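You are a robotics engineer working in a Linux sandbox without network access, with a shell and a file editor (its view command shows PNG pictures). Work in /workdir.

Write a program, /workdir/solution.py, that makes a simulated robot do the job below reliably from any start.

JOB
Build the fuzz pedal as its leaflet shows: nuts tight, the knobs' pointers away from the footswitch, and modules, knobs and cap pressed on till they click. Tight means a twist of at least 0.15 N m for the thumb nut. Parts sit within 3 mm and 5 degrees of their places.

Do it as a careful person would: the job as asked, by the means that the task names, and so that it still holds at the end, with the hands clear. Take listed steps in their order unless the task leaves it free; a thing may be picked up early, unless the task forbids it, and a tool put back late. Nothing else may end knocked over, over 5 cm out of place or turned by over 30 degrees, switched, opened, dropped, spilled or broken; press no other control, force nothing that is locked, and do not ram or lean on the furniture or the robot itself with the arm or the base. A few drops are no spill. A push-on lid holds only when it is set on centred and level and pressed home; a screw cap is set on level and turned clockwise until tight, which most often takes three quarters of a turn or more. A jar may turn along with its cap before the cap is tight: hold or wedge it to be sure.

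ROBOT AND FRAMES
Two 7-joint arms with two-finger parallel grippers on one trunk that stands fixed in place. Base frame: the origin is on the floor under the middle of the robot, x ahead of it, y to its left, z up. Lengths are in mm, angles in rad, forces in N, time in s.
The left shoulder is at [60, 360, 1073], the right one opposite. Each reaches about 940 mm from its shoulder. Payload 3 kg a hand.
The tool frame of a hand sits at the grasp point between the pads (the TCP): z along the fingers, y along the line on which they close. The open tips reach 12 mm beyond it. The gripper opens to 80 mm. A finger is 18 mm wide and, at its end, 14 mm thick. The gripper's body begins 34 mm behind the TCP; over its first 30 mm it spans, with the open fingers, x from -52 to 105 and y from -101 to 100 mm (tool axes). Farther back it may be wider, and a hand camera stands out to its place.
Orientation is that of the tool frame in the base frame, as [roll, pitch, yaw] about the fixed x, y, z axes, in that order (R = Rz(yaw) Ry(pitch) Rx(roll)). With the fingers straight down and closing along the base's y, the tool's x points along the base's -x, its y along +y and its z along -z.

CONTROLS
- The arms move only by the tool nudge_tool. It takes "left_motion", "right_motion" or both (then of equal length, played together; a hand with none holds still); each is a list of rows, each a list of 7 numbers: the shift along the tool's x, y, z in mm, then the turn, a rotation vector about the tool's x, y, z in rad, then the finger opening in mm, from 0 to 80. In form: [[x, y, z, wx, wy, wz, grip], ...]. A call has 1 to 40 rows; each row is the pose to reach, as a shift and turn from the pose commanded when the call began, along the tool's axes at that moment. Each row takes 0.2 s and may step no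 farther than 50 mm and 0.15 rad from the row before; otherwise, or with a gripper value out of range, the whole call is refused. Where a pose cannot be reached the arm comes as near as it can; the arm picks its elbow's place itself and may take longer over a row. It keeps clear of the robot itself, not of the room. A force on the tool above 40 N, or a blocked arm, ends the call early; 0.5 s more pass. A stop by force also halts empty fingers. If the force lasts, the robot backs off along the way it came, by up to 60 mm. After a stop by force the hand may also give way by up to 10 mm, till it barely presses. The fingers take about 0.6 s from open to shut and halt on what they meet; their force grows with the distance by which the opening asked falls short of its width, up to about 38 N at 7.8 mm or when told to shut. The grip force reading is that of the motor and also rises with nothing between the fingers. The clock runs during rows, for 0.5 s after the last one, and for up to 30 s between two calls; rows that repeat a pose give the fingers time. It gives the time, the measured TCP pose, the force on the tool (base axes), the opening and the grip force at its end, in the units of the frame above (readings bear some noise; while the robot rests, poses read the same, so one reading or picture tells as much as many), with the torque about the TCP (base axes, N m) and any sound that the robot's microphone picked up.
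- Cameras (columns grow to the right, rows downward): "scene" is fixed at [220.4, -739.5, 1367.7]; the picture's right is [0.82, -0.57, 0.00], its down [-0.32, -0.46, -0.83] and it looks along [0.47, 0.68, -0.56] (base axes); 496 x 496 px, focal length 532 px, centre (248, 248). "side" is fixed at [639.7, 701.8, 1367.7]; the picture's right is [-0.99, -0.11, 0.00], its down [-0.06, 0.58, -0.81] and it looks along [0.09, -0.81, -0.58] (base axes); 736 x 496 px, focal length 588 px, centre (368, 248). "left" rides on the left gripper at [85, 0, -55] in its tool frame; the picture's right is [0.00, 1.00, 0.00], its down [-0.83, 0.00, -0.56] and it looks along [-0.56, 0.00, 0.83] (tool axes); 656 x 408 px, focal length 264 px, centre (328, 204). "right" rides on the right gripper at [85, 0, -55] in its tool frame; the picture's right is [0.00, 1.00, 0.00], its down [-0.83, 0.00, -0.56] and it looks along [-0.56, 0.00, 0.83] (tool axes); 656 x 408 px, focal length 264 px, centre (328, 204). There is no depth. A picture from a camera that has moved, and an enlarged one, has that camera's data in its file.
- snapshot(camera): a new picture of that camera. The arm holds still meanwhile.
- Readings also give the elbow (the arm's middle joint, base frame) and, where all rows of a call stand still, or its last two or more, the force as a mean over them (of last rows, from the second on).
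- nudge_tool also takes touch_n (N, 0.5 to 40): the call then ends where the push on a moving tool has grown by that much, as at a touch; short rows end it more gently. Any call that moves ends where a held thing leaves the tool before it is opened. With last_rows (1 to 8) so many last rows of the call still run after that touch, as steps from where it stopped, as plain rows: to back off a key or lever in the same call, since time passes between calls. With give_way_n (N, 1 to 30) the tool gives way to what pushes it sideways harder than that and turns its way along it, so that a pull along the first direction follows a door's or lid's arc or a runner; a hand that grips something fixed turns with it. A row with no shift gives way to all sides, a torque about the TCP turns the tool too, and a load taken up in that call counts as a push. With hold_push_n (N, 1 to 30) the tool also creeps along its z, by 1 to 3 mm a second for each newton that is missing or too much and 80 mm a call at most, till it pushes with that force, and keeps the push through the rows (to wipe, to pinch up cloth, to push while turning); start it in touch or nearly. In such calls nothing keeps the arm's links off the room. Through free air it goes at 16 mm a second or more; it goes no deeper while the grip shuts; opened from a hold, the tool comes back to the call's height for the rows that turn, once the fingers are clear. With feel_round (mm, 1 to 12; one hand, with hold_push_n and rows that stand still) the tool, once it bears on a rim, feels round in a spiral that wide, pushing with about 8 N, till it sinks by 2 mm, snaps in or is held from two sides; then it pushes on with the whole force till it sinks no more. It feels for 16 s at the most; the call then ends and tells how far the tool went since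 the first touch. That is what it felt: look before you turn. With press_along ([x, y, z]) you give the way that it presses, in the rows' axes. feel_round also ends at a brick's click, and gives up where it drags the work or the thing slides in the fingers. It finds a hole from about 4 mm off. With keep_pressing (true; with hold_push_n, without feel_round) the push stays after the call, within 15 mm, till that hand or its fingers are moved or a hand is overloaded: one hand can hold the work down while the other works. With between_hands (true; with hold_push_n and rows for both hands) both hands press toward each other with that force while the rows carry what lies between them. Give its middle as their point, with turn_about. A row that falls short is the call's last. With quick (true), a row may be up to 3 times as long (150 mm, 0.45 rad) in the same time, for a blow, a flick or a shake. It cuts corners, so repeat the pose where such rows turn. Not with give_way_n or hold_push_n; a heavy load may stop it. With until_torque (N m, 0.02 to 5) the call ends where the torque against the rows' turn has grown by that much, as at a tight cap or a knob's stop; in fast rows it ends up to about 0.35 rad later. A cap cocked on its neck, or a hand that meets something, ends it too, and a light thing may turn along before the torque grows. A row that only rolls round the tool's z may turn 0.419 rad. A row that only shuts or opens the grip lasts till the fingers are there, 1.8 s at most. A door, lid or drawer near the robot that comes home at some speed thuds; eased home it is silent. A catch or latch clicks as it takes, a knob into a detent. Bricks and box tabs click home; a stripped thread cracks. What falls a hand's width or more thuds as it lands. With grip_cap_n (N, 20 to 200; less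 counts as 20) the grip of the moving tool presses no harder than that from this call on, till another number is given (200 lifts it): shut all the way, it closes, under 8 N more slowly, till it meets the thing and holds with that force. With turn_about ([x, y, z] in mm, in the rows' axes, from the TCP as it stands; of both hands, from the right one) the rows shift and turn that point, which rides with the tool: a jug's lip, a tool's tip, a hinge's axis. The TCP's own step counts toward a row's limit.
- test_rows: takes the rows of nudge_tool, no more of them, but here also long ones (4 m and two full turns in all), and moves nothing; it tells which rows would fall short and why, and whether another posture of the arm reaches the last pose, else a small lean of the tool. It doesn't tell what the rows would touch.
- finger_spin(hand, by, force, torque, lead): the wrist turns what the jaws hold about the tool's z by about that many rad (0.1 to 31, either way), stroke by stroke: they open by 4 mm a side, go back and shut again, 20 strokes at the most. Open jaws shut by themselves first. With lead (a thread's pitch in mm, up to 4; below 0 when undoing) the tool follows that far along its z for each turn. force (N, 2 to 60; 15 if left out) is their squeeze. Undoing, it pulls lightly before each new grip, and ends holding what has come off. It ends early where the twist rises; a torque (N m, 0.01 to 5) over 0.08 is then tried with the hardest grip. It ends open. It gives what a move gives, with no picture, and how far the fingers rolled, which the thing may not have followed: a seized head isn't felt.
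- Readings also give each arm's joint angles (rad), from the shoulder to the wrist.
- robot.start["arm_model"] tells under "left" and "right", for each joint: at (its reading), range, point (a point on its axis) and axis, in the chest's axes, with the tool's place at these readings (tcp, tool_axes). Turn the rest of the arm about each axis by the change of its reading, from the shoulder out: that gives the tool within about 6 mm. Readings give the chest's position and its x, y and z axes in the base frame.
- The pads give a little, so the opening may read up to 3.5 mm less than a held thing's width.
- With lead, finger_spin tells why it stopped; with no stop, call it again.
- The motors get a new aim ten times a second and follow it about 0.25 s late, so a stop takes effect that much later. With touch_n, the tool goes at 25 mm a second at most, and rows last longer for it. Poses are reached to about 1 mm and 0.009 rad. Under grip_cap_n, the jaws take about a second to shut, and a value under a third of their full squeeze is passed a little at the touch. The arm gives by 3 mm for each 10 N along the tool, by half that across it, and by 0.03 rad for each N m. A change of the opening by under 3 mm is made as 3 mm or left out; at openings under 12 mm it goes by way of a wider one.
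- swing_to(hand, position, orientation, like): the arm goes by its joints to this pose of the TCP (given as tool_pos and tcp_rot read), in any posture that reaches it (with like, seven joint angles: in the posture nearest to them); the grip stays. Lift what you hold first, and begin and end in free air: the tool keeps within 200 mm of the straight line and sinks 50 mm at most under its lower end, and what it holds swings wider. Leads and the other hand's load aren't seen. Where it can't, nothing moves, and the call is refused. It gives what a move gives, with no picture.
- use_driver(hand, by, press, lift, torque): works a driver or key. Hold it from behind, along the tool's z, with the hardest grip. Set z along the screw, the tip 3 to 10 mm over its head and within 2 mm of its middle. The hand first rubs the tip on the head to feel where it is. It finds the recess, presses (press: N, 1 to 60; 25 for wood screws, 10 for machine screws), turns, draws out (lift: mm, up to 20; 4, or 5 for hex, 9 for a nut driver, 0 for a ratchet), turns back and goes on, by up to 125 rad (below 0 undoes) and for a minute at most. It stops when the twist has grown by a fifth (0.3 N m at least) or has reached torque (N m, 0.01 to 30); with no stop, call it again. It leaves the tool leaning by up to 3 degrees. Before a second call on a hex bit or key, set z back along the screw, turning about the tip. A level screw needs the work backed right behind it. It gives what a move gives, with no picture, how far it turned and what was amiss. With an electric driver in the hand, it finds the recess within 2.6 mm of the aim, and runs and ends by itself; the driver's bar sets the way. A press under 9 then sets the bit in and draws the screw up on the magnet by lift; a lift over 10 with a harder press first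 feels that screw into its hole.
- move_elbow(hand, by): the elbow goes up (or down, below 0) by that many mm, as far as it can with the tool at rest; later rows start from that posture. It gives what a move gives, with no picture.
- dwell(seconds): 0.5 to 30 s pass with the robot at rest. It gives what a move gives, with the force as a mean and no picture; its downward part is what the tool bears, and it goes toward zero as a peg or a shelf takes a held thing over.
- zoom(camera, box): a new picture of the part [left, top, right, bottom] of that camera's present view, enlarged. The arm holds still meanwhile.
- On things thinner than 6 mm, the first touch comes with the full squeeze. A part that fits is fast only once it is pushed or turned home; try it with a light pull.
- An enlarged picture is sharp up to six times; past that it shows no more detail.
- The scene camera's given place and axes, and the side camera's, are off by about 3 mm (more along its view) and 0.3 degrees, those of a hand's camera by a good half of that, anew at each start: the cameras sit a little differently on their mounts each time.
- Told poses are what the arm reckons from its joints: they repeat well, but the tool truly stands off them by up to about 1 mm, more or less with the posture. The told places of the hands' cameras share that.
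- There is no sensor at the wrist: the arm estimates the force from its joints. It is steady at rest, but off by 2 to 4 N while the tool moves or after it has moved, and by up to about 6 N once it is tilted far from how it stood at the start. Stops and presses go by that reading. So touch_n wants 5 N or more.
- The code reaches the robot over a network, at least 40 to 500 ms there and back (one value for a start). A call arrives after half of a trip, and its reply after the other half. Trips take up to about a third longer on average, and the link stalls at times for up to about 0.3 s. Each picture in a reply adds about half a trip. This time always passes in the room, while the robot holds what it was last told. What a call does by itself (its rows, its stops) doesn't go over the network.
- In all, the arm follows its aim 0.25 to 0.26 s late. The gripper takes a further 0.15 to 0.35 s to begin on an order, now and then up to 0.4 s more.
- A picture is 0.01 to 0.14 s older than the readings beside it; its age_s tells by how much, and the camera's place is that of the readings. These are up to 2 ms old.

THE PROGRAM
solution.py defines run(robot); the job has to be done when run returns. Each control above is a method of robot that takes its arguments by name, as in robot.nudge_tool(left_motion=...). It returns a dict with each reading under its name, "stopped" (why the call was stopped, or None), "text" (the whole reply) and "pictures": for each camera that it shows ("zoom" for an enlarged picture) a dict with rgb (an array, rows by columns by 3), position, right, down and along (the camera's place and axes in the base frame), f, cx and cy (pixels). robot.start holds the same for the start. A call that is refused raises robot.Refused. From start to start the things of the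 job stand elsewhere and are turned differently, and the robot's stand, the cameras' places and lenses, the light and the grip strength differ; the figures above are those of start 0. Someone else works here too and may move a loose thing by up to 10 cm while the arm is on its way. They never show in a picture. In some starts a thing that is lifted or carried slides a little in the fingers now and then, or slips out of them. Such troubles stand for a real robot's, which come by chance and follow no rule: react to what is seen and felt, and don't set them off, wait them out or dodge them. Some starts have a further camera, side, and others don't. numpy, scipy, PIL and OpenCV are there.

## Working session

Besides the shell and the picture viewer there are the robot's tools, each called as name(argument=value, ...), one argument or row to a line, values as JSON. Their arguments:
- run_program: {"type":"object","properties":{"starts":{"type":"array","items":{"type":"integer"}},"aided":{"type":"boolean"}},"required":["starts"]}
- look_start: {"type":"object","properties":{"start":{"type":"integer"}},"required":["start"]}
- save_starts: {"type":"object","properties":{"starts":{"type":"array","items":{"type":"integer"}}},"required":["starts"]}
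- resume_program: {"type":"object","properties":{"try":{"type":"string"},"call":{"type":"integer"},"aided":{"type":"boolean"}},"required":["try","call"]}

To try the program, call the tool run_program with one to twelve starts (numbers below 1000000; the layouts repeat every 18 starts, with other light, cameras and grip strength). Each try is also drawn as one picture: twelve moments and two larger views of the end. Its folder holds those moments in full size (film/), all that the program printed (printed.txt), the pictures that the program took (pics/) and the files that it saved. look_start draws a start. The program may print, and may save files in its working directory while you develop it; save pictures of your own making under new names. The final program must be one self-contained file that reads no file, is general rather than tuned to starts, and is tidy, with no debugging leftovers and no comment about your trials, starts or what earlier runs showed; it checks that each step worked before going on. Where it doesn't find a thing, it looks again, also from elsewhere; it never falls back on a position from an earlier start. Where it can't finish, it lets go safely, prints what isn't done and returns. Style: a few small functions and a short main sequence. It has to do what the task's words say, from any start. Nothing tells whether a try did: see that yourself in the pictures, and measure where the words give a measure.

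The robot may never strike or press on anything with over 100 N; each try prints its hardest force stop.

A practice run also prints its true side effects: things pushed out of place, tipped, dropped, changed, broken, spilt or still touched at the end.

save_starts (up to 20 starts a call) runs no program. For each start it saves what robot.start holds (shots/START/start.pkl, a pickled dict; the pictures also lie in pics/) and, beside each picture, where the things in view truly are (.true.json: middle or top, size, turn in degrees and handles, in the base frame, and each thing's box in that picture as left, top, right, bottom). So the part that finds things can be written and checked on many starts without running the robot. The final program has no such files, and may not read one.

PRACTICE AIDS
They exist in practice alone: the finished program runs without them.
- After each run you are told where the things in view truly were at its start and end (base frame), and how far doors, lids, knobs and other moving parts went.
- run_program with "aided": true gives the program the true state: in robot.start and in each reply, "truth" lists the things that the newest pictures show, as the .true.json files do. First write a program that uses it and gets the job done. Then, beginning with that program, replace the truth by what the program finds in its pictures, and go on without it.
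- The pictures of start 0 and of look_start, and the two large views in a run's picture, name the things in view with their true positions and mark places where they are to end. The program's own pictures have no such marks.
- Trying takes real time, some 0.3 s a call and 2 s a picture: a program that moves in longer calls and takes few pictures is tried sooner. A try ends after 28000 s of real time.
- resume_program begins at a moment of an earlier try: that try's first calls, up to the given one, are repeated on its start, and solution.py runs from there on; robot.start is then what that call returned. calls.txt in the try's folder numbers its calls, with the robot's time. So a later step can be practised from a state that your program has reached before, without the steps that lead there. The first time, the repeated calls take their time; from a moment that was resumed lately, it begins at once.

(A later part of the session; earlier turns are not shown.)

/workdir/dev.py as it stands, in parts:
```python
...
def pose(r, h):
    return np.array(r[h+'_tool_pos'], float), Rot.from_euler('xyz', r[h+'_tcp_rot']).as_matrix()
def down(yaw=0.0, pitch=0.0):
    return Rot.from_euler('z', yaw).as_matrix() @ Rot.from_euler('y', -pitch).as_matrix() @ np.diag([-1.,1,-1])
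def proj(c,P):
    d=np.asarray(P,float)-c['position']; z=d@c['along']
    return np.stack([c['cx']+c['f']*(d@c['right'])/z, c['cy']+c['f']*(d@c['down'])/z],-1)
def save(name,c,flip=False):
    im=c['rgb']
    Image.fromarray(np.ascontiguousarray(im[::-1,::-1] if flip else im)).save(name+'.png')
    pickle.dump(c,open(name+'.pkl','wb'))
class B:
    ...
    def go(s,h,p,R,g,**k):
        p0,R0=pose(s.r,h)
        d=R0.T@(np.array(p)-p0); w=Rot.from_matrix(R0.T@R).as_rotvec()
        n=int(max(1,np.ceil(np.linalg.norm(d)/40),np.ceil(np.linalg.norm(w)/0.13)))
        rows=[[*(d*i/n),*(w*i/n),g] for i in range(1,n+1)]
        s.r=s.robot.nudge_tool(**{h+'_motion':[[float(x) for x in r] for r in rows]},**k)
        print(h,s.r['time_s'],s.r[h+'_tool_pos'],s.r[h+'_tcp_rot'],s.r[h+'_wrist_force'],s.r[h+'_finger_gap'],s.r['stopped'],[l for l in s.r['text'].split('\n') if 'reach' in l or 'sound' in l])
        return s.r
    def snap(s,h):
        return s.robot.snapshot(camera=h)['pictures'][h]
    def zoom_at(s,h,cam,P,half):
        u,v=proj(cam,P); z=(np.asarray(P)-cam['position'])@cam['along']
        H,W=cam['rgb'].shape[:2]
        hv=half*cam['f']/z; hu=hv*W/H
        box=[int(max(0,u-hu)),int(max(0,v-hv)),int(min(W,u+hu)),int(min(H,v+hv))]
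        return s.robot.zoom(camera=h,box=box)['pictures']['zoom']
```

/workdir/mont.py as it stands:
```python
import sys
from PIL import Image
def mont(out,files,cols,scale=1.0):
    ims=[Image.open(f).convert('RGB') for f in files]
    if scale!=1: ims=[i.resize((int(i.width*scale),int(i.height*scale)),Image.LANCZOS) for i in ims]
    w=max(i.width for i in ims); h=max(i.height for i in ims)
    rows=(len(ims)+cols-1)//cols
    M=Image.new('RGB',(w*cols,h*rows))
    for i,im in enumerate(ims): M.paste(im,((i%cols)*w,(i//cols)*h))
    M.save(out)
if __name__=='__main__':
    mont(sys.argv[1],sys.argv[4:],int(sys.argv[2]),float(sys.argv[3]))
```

View /workdir/v/a.png

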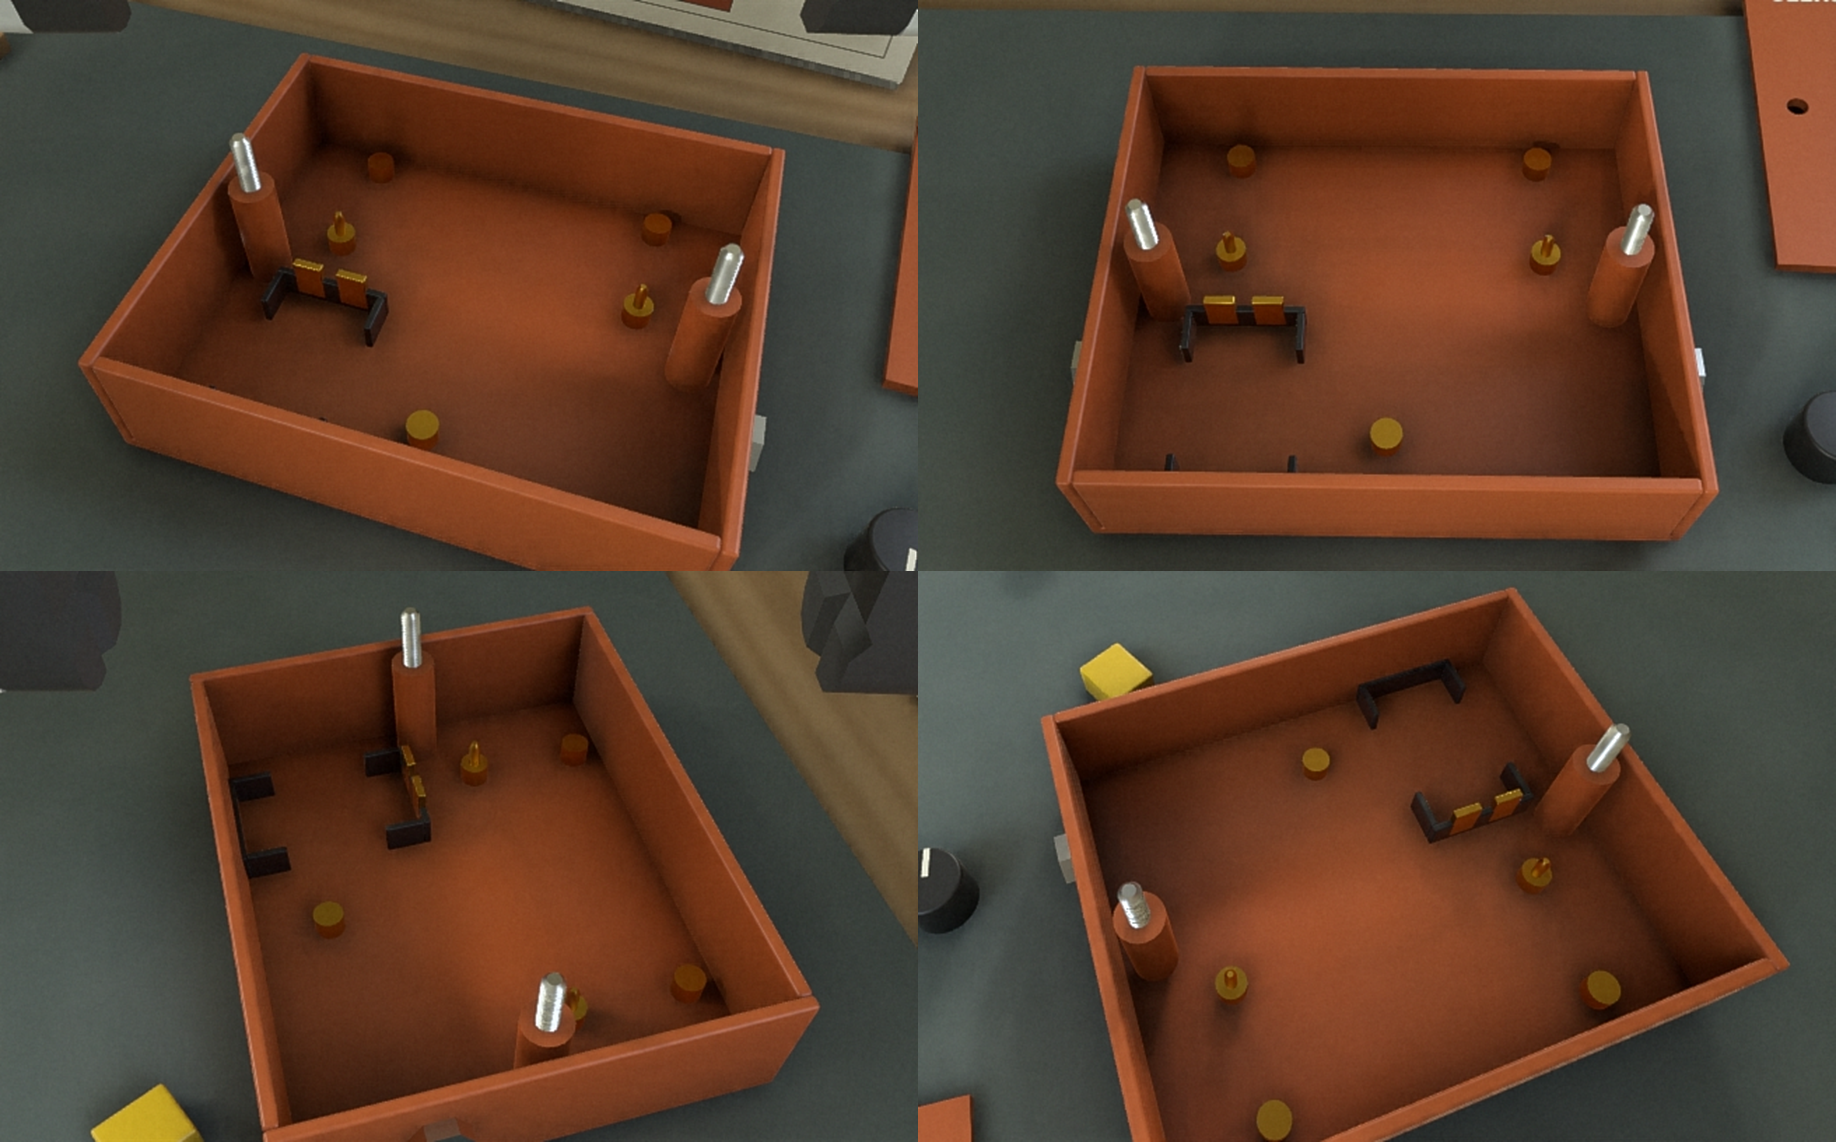

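View /workdir/v/b.png

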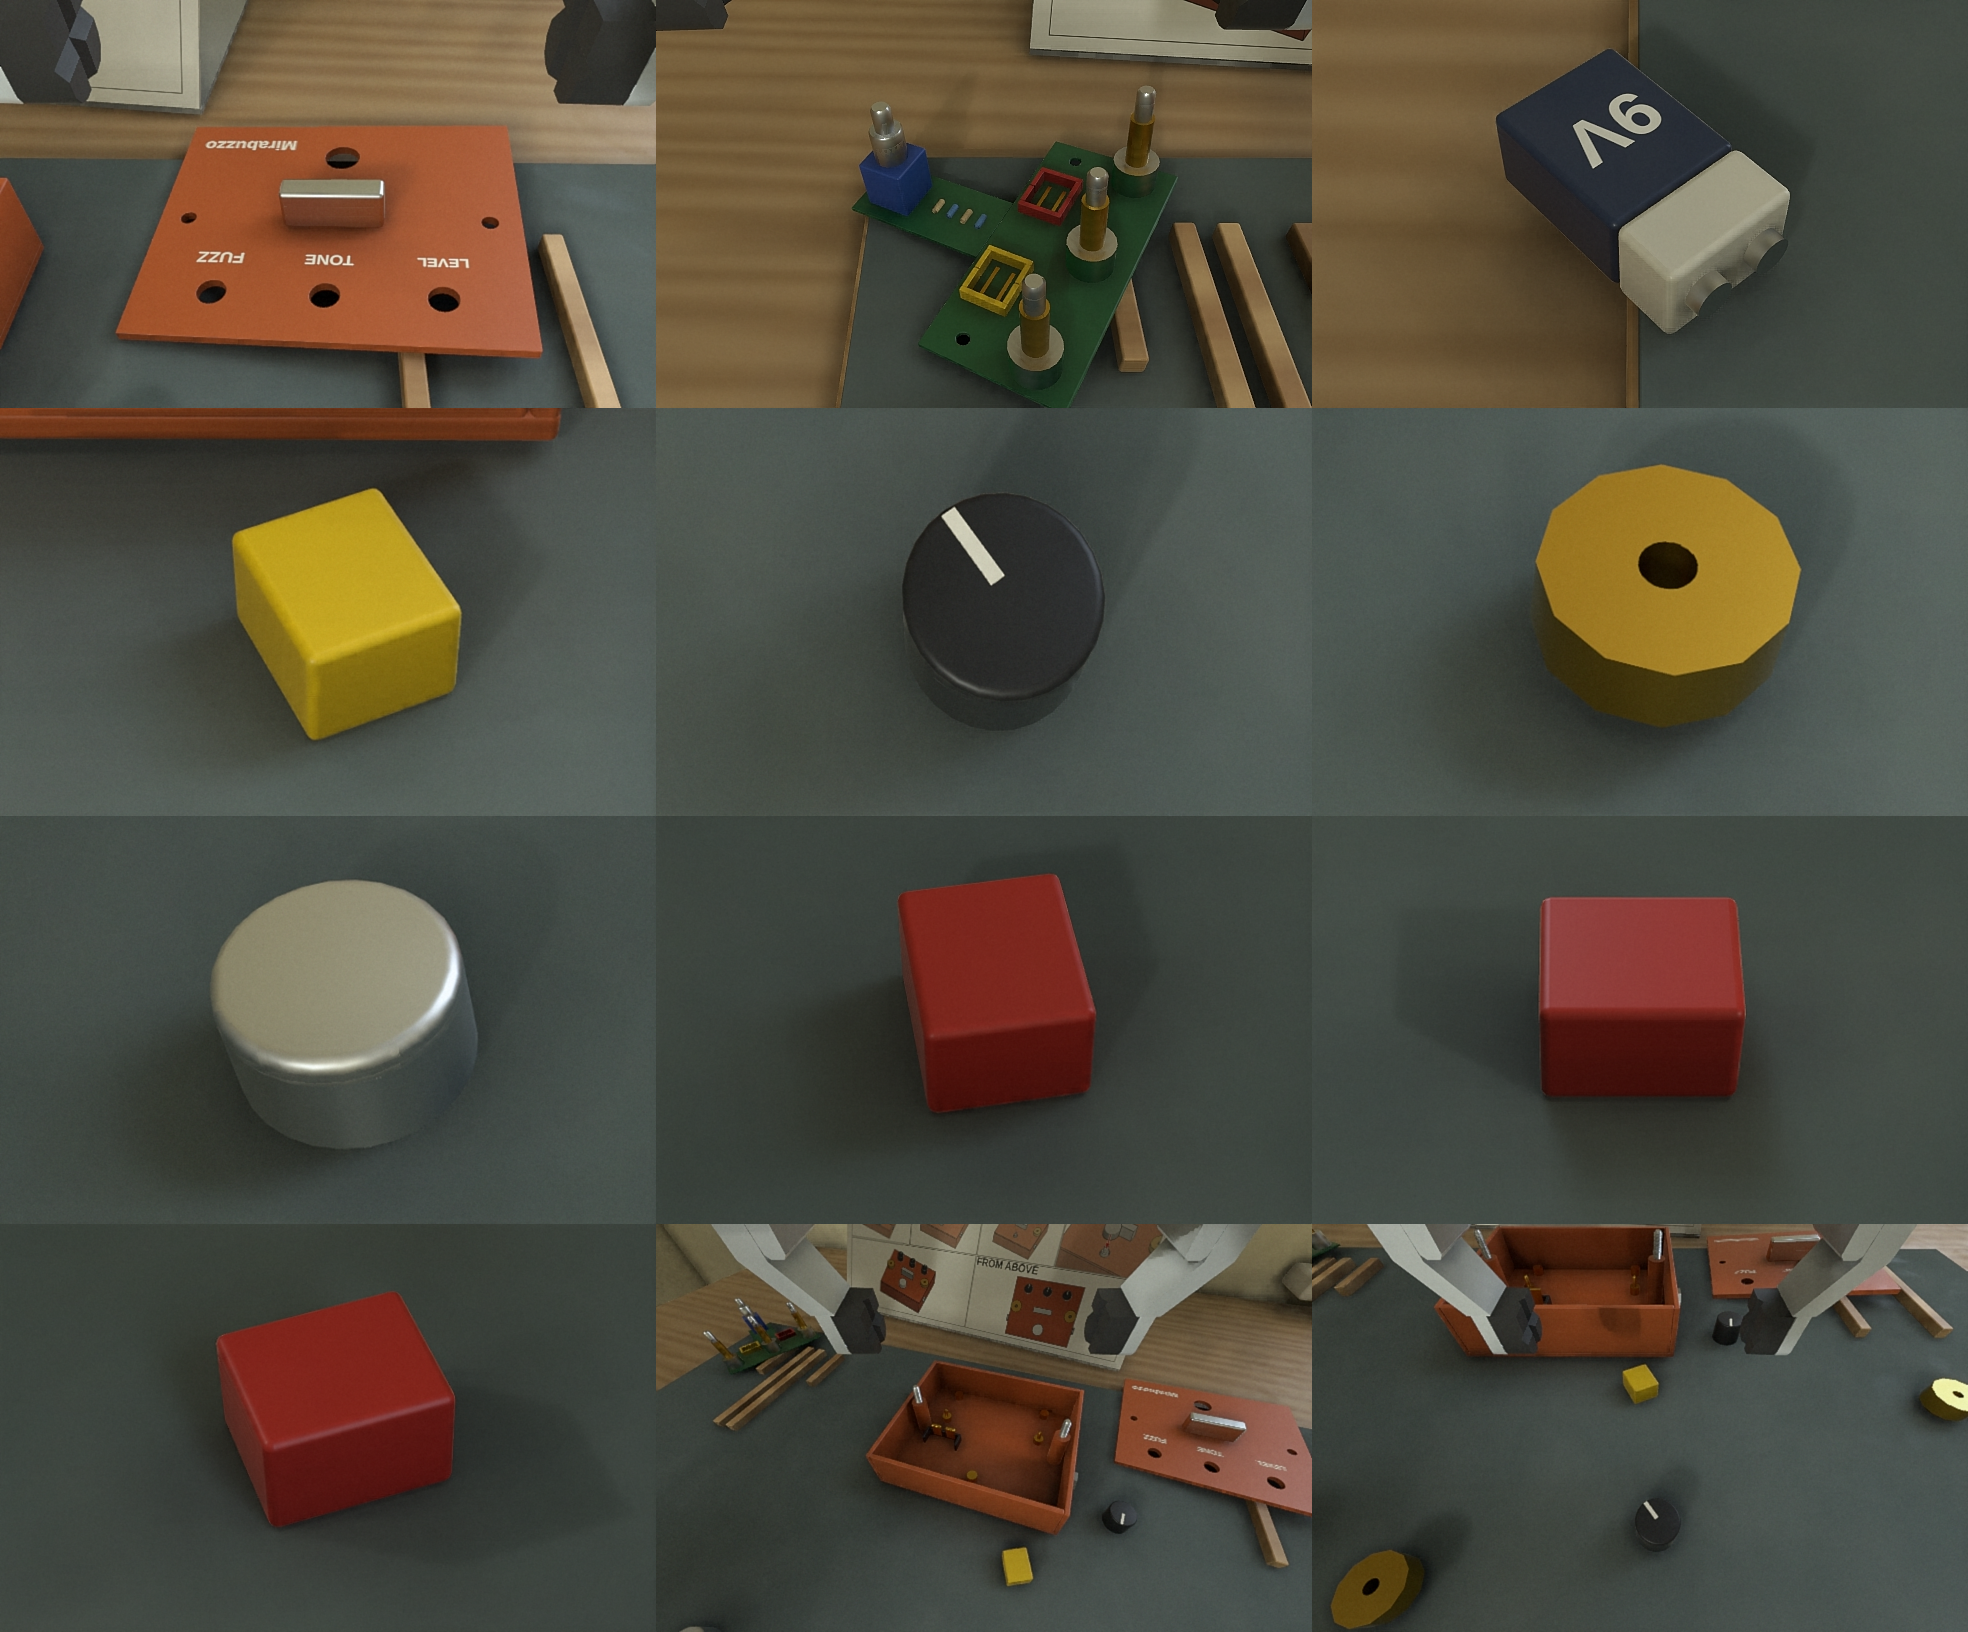

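```bash
cd /workdir; cat > solution.py <<'E'
import sys; sys.path.insert(0,'/workdir')
from dev import *
def run(robot):
    b=B(robot)
    b.go('left',[680,119,830],down(0),80)
    b.go('left',[620,119,830],down(-2.9),80)
    c=b.snap('left'); 
    save('rmod',b.zoom_at('left',c,[639,119,754],20),True)
    b.go('left',[560,330,1000],down(-1.5),80)
    b.go('right',[700,-114,900],down(0,0),0)
    b.go('right',[790,-114,860],down(0,0),0)
    save('closed',b.snap('right'),True)
    save('closed_side',b.zoom_at('side',robot.start['pictures']['side'],[790,-114,900],120))
    save('closed_scene',b.zoom_at('scene',robot.start['pictures']['scene'],[790,-114,900],120))
    b.go('right',[790,-114,785],down(0,0),0,touch_n=8)
    b.go('right',[740,-114,785],down(0,0),0,touch_n=8)
    print(b.r['text'])
    c=b.snap('right'); save('c0',c,True)
    b.go('right',[770,-114,785],down(0,0),0,touch_n=8)
    b.go('right',[770,-114,900],down(0,0),0)
    c=b.snap('right'); save('c1',c,True)
    c=b.snap('side')
E
```

```text
(no output)
```

run_program(
  starts=[0],
)

```text
start 0: the program ran to its end; ended at 32 s after 17 calls; force stops 0; side effects: none; picture: runs/005_start0/film.png
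truly, at the start (base frame, mm): nine volt battery middle [709.0, 253.0, 757.0], turned 131.0 degrees; circuit board middle [882.0, 210.0, 774.0], turned 150.0 degrees; pedal lid middle [879.0, -303.0, 765.0], turned 85.0 degrees; red clipping module middle [639.0, 119.0, 754.0], turned -80.0 degrees; yellow clipping module middle [719.0, -164.0, 754.0], turned 115.0 degrees; thumb nut middle [609.0, -64.0, 754.0], turned -122.0 degrees; thumb nut middle [705.0, -345.0, 754.0], turned -27.0 degrees; pedal knob middle [633.0, -171.0, 756.0], turned -54.0 degrees; pedal knob middle [773.0, -227.0, 756.0], turned 81.0 degrees; pedal knob middle [737.0, -481.0, 756.0], turned -42.0 degrees; footswitch cap middle [621.0, -1.0, 754.0], turned 114.0 degrees; pedal board middle [753.0, -114.0, 748.0], turned -90.0 degrees; pedal case middle [808.0, -114.0, 776.0], turned -90.0 degrees
truly, at the end (base frame, mm): nine volt battery middle [709.0, 253.0, 757.0], turned 131.0 degrees; circuit board middle [882.0, 210.0, 774.0], turned 150.0 degrees; pedal lid middle [879.0, -302.0, 765.0], turned 85.0 degrees; red clipping module middle [639.0, 119.0, 754.0], turned -80.0 degrees; yellow clipping module middle [719.0, -164.0, 754.0], turned 115.0 degrees; thumb nut middle [609.0, -64.0, 754.0], turned -122.0 degrees; thumb nut middle [705.0, -345.0, 754.0], turned -27.0 degrees; pedal knob middle [633.0, -171.0, 756.0], turned -54.0 degrees; pedal knob middle [773.0, -227.0, 756.0], turned 81.0 degrees; pedal knob middle [737.0, -481.0, 756.0], turned -42.0 degrees; footswitch cap middle [621.0, -1.0, 754.0], turned 114.0 degrees; pedal case middle [793.0, -115.0, 776.0], turned -90.0 degrees; pedal board middle [753.0, -114.0, 748.0], turned -90.0 degrees; pedal leaflet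 middle [1086.0, -34.0, 873.0], turned -96.0 degrees
left 2.0 [680.1, 119.2, 830.8] [3.14, -0.002, 3.14] [-0.1, 0.3, 0.2] 80.1 None []
left 7.5 [619.8, 119.0, 828.9] [3.138, -0.005, 0.241] [0.5, 0.1, -1.0] 80.1 None []
left 12.2 [560.3, 330.1, 1000.8] [-3.141, 0.003, 1.646] [0.7, 0.4, 0.8] 80.1 None []
right 14.9 [700.2, -113.3, 900.3] [-3.136, -0.002, -3.14] [1.7, 1.1, 1.5] 0.0 None []
right 16.5 [788.9, -114.1, 860.6] [3.138, 0.004, -3.138] [1.4, 0.8, 0.9] 0.0 None []
right 23.1 [790.3, -114.2, 783.9] [3.137, 0.0, 3.138] [1.2, 0.0, 2.5] 0.0 None []
right 26.1 [750.6, -114.1, 786.8] [-3.141, -0.002, 3.138] [0.2, 0.9, -0.3] 0.0 stopped in row 2 (right hand): the force on the tool changed by as much as was asked; the commanded pose now lies on the row's line, as far along as the tool got []
time_s: 26.1
left_tool_pos: [560.2, 329.6, 1000.8]
left_tcp_rot: [3.141, 0.002, 1.642]
left_wrist_force: [-0.7, 0.2, -0.1]
left_ft_torque: [-0.02, 0.1, -0.11]
left_finger_gap: 80.1
left_grip_force: 0.1
left_joint angles: [-0.541, -0.061, 0.599, 2.323, 0.045, 0.869, -1.473]
left_elbow: [126.1, 345.0, 1393.0]
right_tool_pos: [750.6, -114.1, 786.8]
right_tcp_rot: [-3.141, -0.002, 3.138]
right_wrist_force: [0.2, 0.9, -0.3]
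right_ft_torque: [-0.16, 0.21, 0.01]
right_finger_gap: 0.0
right_grip_force: 27.6
right_joint angles: [0.262, 0.953, 0.106, 1.353, -0.117, 0.843, 0.405]
right_elbow: [353.1, -273.0, 1189.0]
right joints allow a turn about the tool's z of: [1.92, -4.363]
chest position: [-0.0, -0.0, 1072.9]
chest axes: [[1.0, 0.0, 0.0], [0.0, 1.0, 0.0], [0.0, 0.0, 1.0]]
stopped in row 2 (right hand): the force on the tool changed by as much as was asked; the commanded pose now lies on the row's line, as far along as the tool got
right 28.7 [769.2, -114.2, 783.5] [-3.141, -0.004, -3.14] [0.2, 0.1, 0.1] 0.0 None []
right 30.3 [770.2, -113.9, 899.2] [-3.142, 0.002, -3.137] [1.1, 0.7, 0.3] 0.0 None []
```

```bash
cd /workdir/runs/005_start0; python3 ../../mont.py /workdir/v/b.png 3 1 rmod.png closed.png closed_side.png closed_scene.png c0.png c1.png
```

```text
(no output)
```

View /workdir/v/b.png

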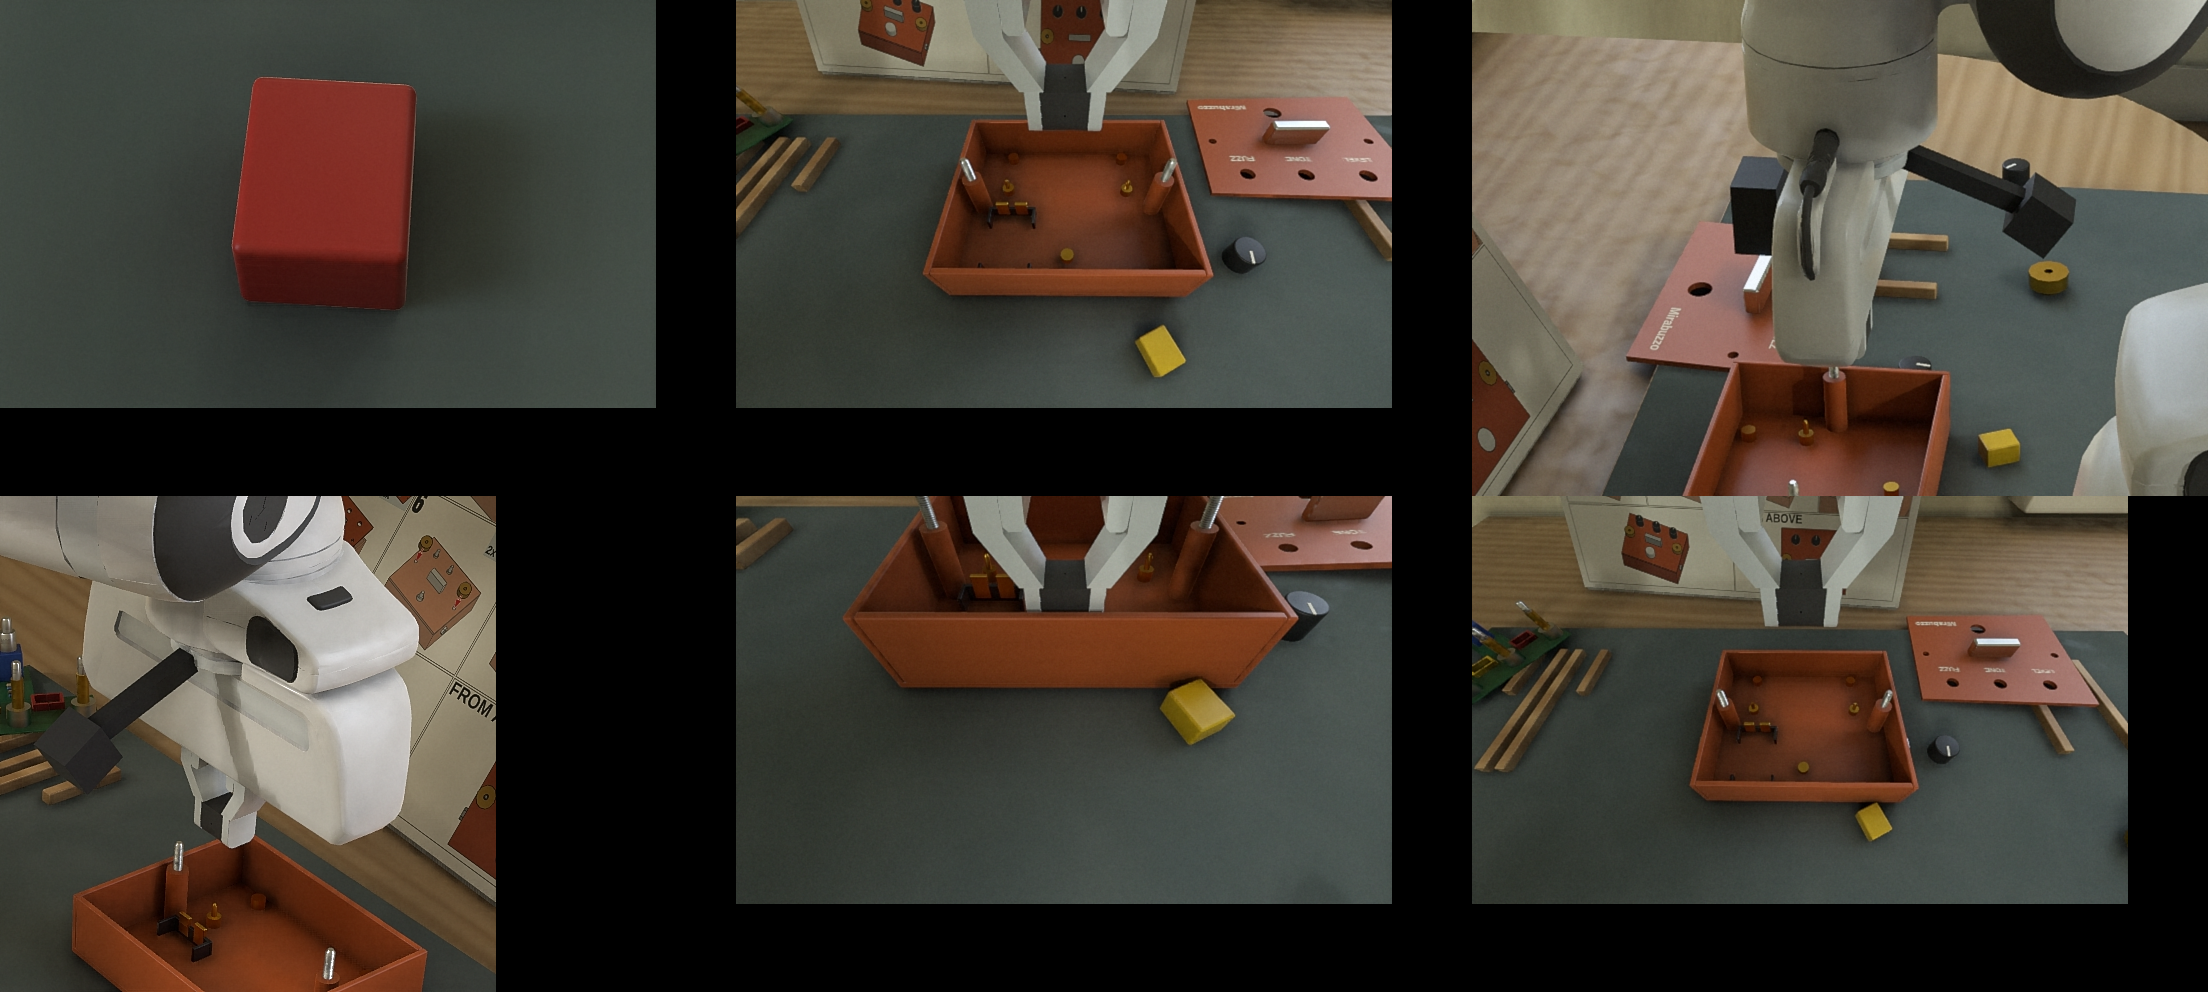

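View /workdir/runs/005_start0/film.png

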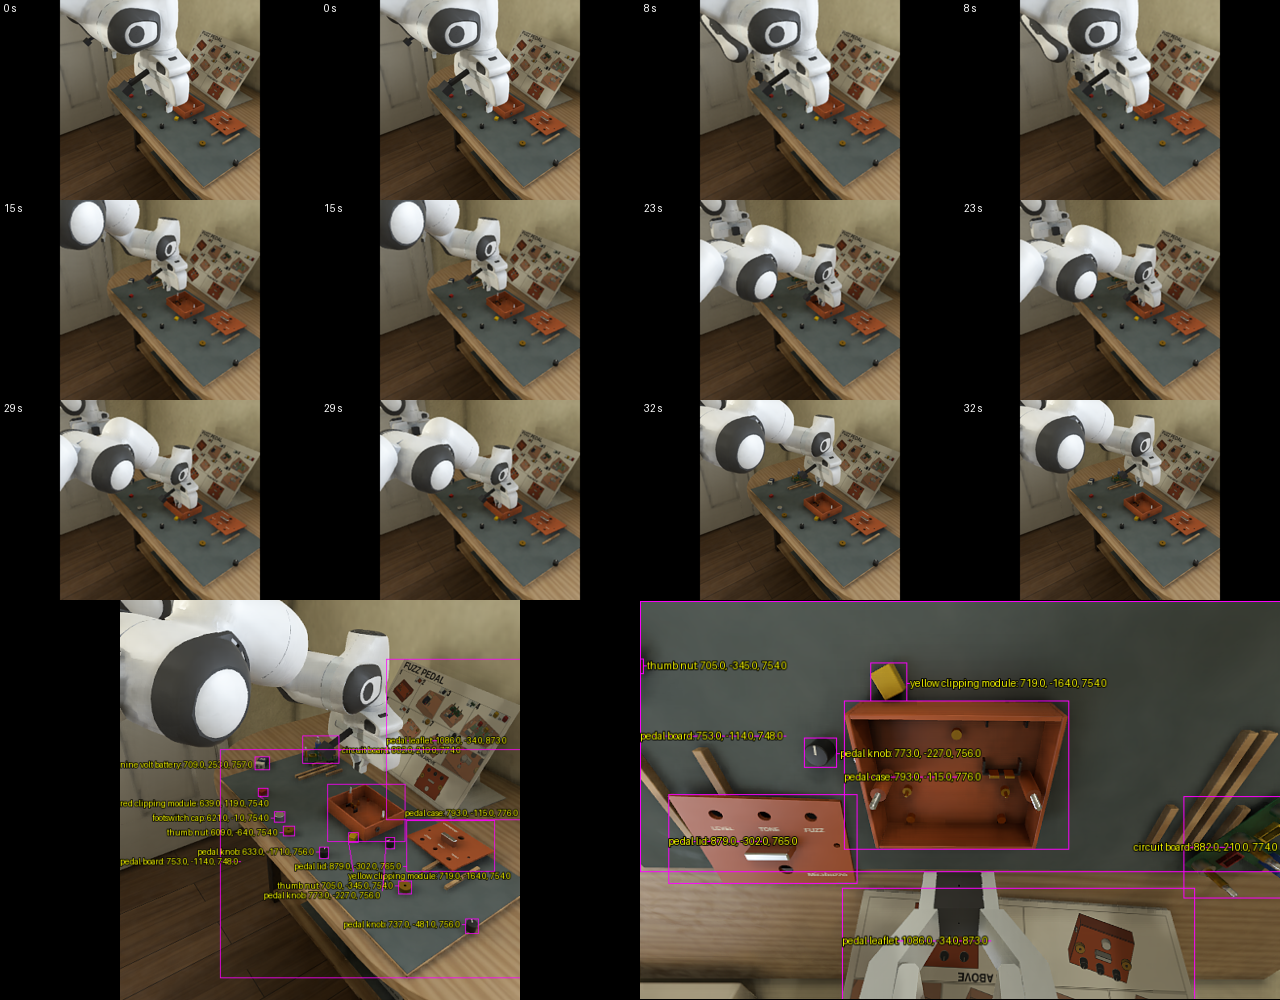

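```bash
cd /workdir; cat > tri.py <<'E'
from dev import *
def ray(c,u,v):
    d=c['along']+c['right']*(u-c['cx'])/c['f']+c['down']*(v-c['cy'])/c['f']; return d/np.linalg.norm(d)
def tri(obs):
    A=np.zeros((3,3)); b=np.zeros(3)
    for c,u,v in obs:
        d=ray(c,u,v); M=np.eye(3)-np.outer(d,d); A+=M; b+=M@c['position']
    X=np.linalg.solve(A,b)
    return X, max(np.linalg.norm(np.cross(X-c['position'],ray(c,u,v))) for c,u,v in obs)
def onz(c,u,v,z):
    d=ray(c,u,v); return c['position']+d*(z-c['position'][2])/d[2]
E
python3 - <<'E'
from tri import *
C=[pickle.load(open(f'runs/004_start0/case{i}.pkl','rb')) for i in range(4)]
def o(i,x,y):
    x-=918*(i%2); y-=571*(i//2)
    return (C[i],656-x/1.4,408-y/1.4)
P={'BL':[(0,304,54),(1,1135,66),(2,591,607)],'BR':[(0,786,150),(1,1647,71),(2,819,1003)],'FR':[(0,738,553),(1,1718,490),(2,265,1137)],'FL':[(0,80,363),(1,1057,484),(2,191,677)],
'studL':[(0,237,137),(1,1135,203),(2,410,610)],'studR':[(0,732,248),(1,1645,209),(2,553,978)],
'pilL':[(0,251,185),(1,1145,238),(2,412,661)],'pilR':[(0,717,295),(1,1631,243),(2,548,1023)],
'pinL':[(0,338,212),(1,1228,234),(2,474,742)],'soL':[(0,341,231),(1,1230,247),(2,474,762)],'pinR':[(0,643,286),(1,1548,238),(3,1231,973)],'soR':[(0,638,305),(1,1546,251),(3,1231,982)],
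'sBL':[(0,380,161),(1,1240,155),(2,574,744)],'sBR':[(0,657,223),(1,1537,158),(2,690,980)],'sF':[(0,422,425),(1,1386,433),(2,328,914)],
'tabL':[(1,1186,345),(2,365,755)],'tabR':[(1,1302,345),(2,387,830)],'cR':[(1,1306,309),(2,430,822)],
'ftabL':[(1,1171,456),(2,272,777)],'ftabR':[(1,1292,457),(2,289,850)],'fR':[(2,245,855),(3,1359,685)],'fL':[(2,232,780),(3,1450,660)],
'con1':[(1,1204,298),(2,404,747)],'con2':[(1,1236,298),(2,411,765)],'con3':[(1,1252,299),(2,414,778)],'con4':[(1,1284,299),(2,422,797)]}
for k,v in P.items():
    X,e=tri([o(*a) for a in v]); print(k,X-[808,-114,748],round(e,2))
E
```

```text
BL [60.81 68.22 38.31] 0.35
BR [ 57.71 -75.43  40.56] 0.85
FR [-60.12 -73.63  40.99] 1.17
FL [-58.27  69.71  37.72] 0.5
studL [ 2.9  57.46 56.05] 0.43
studR [  1.12 -63.14  56.96] 0.46
pilL [ 3.12 57.73 39.32] 0.27
pilR [  1.71 -63.56  39.89] 0.3
pinL [16.27 40.43 20.89] 0.43
soL [16.71 40.75 12.59] 0.15
pinR [ 15.14 -46.38  20.74] 0.93
soR [ 15.26 -46.64  12.9 ] 0.89
sBL [48.52 40.48 12.13] 0.19
sBR [ 47.69 -47.35  12.18] 0.27
sF [-36.68  -2.49  11.93] 0.59
tabL [-14.55  49.21  15.72] 0.23
tabR [-14.82  18.97  15.86] 0.06
cR [-3.12 18.71 15.06] 0.72
ftabL [-42.8   50.49  12.82] 0.58
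ftabR [-43.01  20.66  13.54] 0.8
fR [-54.21  19.74  17.24] 0.25
fL [-54.16  51.76  14.95] 0.85
con1 [-3.35 44.95 20.12] 0.02
con2 [-3.48 36.53 20.76] 0.19
con3 [-3.53 32.36 19.88] 0.03
con4 [-3.52 24.   20.38] 0.21
```

```bash
cd /workdir; cat >> dev.py <<'E'

class A:
    "tracks the commanded pose"
    def __init__(s, robot, h):
        s.robot=robot; s.h=h; s.r=robot.start; s.p,s.R=pose(s.r,h); s.g=s.r[h+'_finger_gap']; s.quiet=False
    def rep(s):
        h=s.h; p,R=pose(s.r,h)
        if not s.quiet: print(h,s.r['time_s'],p,'err',p-s.p,Rot.from_matrix(R@s.R.T).as_rotvec()*1000,'F',s.r[h+'_wrist_force'],'T',s.r[h+'_ft_torque'],'g',s.r[h+'_finger_gap'],s.r[h+'_grip_force'],s.r['stopped'],s.extra())
    def extra(s):
        return [l for l in s.r['text'].split('\n') if not l.startswith(('time_s','left_','right_','chest','left joints allow','right joints allow'))]
    def go(s,p=None,R=None,g=None,step=40,hold=0,**k):
        p=s.p if p is None else np.array(p,float); R=s.R if R is None else R; g=s.g if g is None else g
        d=s.R.T@(p-s.p); w=Rot.from_matrix(s.R.T@R).as_rotvec()
        n=int(max(1,np.ceil(np.linalg.norm(d)/step),np.ceil(np.linalg.norm(w)/0.13)))
        rows=[[*(d*i/n),*(w*i/n),min(g,80)] for i in range(1,n+1)]; rows+=rows[-1:]*hold
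        s.r=s.robot.nudge_tool(**{s.h+'_motion':[[float(x) for x in r] for r in rows]},**k)
        s.p,s.R,s.g=p,R,g
        s.rep()
        if s.r['stopped'] or 'out of reach' in s.r['text']: s.p,s.R=pose(s.r,s.h)
        return s.r
    def dwell(s,t):
        s.r=s.robot.dwell(seconds=t); s.rep()
    def snap(s):
        r=s.robot.snapshot(camera=s.h); c=r['pictures'][s.h]; c['tool']=pose(s.r,s.h); c['gap']=s.r[s.h+'_finger_gap']; return c
    def nominal(s):
        p,R=pose(s.r,s.h); a=np.radians(34.3)
        return dict(position=p+R@[85,0,-55],right=R[:,1],down=R@[-np.cos(a),0,-np.sin(a)],along=R@[-np.sin(a),0,np.cos(a)],f=s.robot.start['pictures'][s.h]['f'] if 'pictures' in s.robot.start and s.h in s.robot.start['pictures'] else 264,cx=328,cy=204)
    def zoom(s,P,half):
        cam=s.nominal(); u,v=proj(cam,P); z=(np.asarray(P)-cam['position'])@cam['along']
        hv=min(204,max(34,half*cam['f']/z)); hu=min(328,hv*656/408)
        u=np.clip(u,hu,656-hu); v=np.clip(v,hv,408-hv)
        r=s.robot.zoom(camera=s.h,box=[int(u-hu),int(v-hv),int(u+hu),int(v+hv)])
        c=r['pictures']['zoom']; c['tool']=pose(s.r,s.h); c['gap']=s.r[s.h+'_finger_gap']; return c
E
cat > solution.py <<'E'
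import sys; sys.path.insert(0,'/workdir')
from dev import *
def run(robot):
    L=A(robot,'left'); R=A(robot,'right')
    L.go([500,400,1000],down())
    R.go([680,-114,900],down())
    R.dwell(0.5); R.dwell(0.5); R.dwell(2)
    for i in range(6):
        R.go(R.p+[0.3,0,0])
    for i in range(4):
        R.go(R.p+[0,-0.3,0],hold=3)
    R.go(R.p+[0,0,-50],hold=3); R.dwell(0.5)
    R.go(R.p+[40,40,0],hold=3); R.dwell(0.5)
    R.go(R.p+[-40,-40,0],down(1.5),hold=3); R.dwell(0.5)
    R.go(None,down(0),hold=5); R.dwell(0.5)
    r=robot.snapshot(camera='right'); print(r.keys(), r['text'])
    c=r['pictures']['right']; p,Rm=pose(R.r,'right')
    print(Rm.T@(c['position']-p), Rm.T@c['right'], np.round(Rm.T@c['down'],4).tolist(), np.round(Rm.T@c['along'],4).tolist())
    R.go([600,-114,850],down(0),hold=5)
    for g in (80,40,16,0):
        R.go(g=g,hold=3)
        save(f'f{g}',R.snap(),True)
        p,Rm=pose(R.r,'right')
        save(f'fz{g}',R.zoom(p+Rm@[9,g/2+4,0],18),True)
    print(robot.test_rows(right_motion=[[-300,0,0,0,0,0,40]])['text'])
    print(robot.test_rows(right_motion=[[0,0,0,0,0,3.0,40]]))
E
python3 - <<'E'
import pickle
from dev import *
for s in range(18):
    d=pickle.load(open(f'shots/{s}/start.pkl','rb'))
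    out=[]
    for h in ('left','right'):
        p,R=pose(d,h); c=d['pictures'][h]
        out+= [p, R.T@(c['position']-p), round(float(np.degrees(np.arccos((R.T@c['along'])[2]))),2), c['f'], c['rgb'].shape[:2]]
    print(s,*out, list(d['pictures']), d['chest position'], d['arm_model']['left']['point'][0])
E
```

```text
0 [573.1 172.4 993.3] [ 84.7   -0.11 -54.9 ] 34.29 263.9 (408, 656) [ 500.6 -338.6 1040.6] [ 86.   -0.3 -54.5] 34.23 263.9 (408, 656) ['scene', 'right', 'left', 'side'] [-0.0, -0.0, 1072.9] [60.0, 360.0, 0.0]
1 [ 407.1   55.2 1056.8] [ 85.5   0.1 -55. ] 34.28 263.9 (408, 656) [ 485.  -310.4 1001.6] [ 84.08   0.2  -54.44] 34.21 263.9 (408, 656) ['scene', 'right', 'left', 'side'] [-0.0, 0.2, 1072.8] [60.0, 360.0, 0.0]
2 [580.  203.2 996.2] [ 85.21   0.15 -54.33] 34.26 263.9 (408, 656) [ 511.  -195.2 1023.3] [ 86.11  -0.61 -54.33] 34.31 263.9 (408, 656) ['scene', 'right', 'left', 'side'] [0.2, 0.1, 1073.1] [60.0, 360.0, 0.0]
3 [ 484.   187.8 1045.9] [ 85.01  -0.06 -54.73] 34.21 263.9 (408, 656) [ 492.7 -193.3 1006. ] [ 85.2    0.68 -54.5 ] 34.16 263.9 (408, 656) ['scene', 'right', 'left', 'side'] [0.0, 0.1, 1073.0] [60.0, 360.0, 0.0]
4 [ 565.3  212.2 1007.6] [ 85.2    0.09 -55.  ] 34.26 263.9 (408, 656) [ 640.  -249.5 1082.6] [ 84.     0.05 -54.3 ] 34.27 263.9 (408, 656) ['scene', 'right', 'left', 'side'] [0.2, 0.0, 1073.0] [60.0, 360.0, 0.0]
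5 [ 590.5  279.5 1014.7] [ 85.2   -0.22 -55.2 ] 34.34 263.9 (408, 656) [ 535.4 -284.7 1032.5] [ 85.7    0.92 -54.3 ] 34.32 263.9 (408, 656) ['scene', 'right', 'left', 'side'] [-0.3, 0.1, 1072.9] [60.0, 360.0, 0.0]
6 [ 580.9  211.8 1041.6] [ 85.59  -0.24 -55.07] 34.16 263.9 (408, 656) [ 471.8 -278.6 1055.8] [ 84.51   0.6  -54.83] 34.16 263.9 (408, 656) ['scene', 'right', 'left', 'side'] [0.1, 0.1, 1072.9] [60.0, 360.0, 0.0]
7 [ 517.6  399.  1028.3] [ 85.1   -0.03 -54.7 ] 34.17 263.9 (408, 656) [ 480.1  -68.2 1016.8] [ 85.3   0.8 -54.6] 34.13 263.9 (408, 656) ['scene', 'right', 'left', 'side'] [-0.0, -0.2, 1073.0] [60.0, 360.0, 0.0]
8 [ 486.8  228.9 1033. ] [ 85.1    0.28 -54.7 ] 34.25 263.9 (408, 656) [ 650.2 -246.  1098.8] [ 84.3   -0.02 -54.2 ] 34.28 263.9 (408, 656) ['scene', 'right', 'left', 'side'] [-0.1, 0.1, 1073.1] [60.0, 360.0, 0.0]
9 [ 567.6  135.  1020.4] [ 85.3   0.2 -54.8] 34.24 263.9 (408, 656) [ 518.5 -310.6 1062.4] [ 84.2  -0.1 -54.6] 34.28 263.9 (408, 656) ['scene', 'right', 'left', 'side'] [-0.1, -0.0, 1072.9] [60.0, 360.0, 0.0]
10 [ 505.4  181.9 1055.5] [ 85.     0.34 -55.  ] 34.19 263.9 (408, 656) [ 470.8 -292.8 1071.8] [ 84.5  -0.7 -54.5] 34.18 263.9 (408, 656) ['scene', 'right', 'left', 'side'] [-0.0, 0.2, 1073.1] [60.0, 360.0, 0.0]
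11 [ 518.8  313.  1071.1] [ 85.31  -0.25 -55.03] 34.29 263.9 (408, 656) [ 603.6 -141.1 1055.1] [ 84.8   1.  -54.3] 34.22 263.9 (408, 656) ['scene', 'right', 'left', 'side'] [0.0, -0.0, 1073.0] [60.0, 360.0, 0.0]
12 [ 652.3  221.  1000.7] [ 84.6   -0.02 -55.1 ] 34.23 263.9 (408, 656) [ 513.8 -317.3 1003.8] [ 85.5   -0.72 -54.2 ] 34.26 263.9 (408, 656) ['scene', 'right', 'left', 'side'] [0.3, -0.1, 1073.1] [60.0, 360.0, 0.0]
13 [ 576.   152.1 1033.7] [ 85.31   0.25 -54.93] 34.22 263.9 (408, 656) [ 485.6 -230.2  994.7] [ 84.5    0.62 -54.5 ] 34.19 263.9 (408, 656) ['scene', 'right', 'left', 'side'] [0.1, -0.1, 1073.0] [60.0, 360.0, 0.0]
14 [545.4 269.  996. ] [ 85.39   0.09 -55.17] 34.15 263.9 (408, 656) [ 625.9 -308.  1013.9] [ 84.2    0.36 -54.3 ] 34.24 263.9 (408, 656) ['scene', 'right', 'left', 'side'] [-0.0, -0.1, 1073.0] [60.0, 360.0, 0.0]
15 [ 520.8  213.8 1065.2] [ 84.8    0.27 -54.9 ] 34.21 263.9 (408, 656) [ 651.5 -164.9 1059.1] [ 85.69  -0.92 -54.07] 34.12 263.9 (408, 656) ['scene', 'right', 'left', 'side'] [0.0, 0.2, 1072.9] [60.0, 360.0, 0.0]
16 [ 490.5  177.1 1018.8] [ 84.9   0.1 -55. ] 34.2 263.9 (408, 656) [ 427.2 -290.6 1060.8] [ 85.6   -0.68 -54.6 ] 34.27 263.9 (408, 656) ['scene', 'right', 'left', 'side'] [0.1, -0.1, 1072.9] [60.0, 360.0, 0.0]
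17 [ 515.9  209.3 1030.7] [ 85.2    0.17 -55.1 ] 34.24 263.9 (408, 656) [ 533.5 -194.  1093. ] [ 86.1   -0.11 -54.4 ] 34.22 263.9 (408, 656) ['scene', 'right', 'left', 'side'] [-0.0, 0.1, 1073.0] [60.0, 360.0, 0.0]
```

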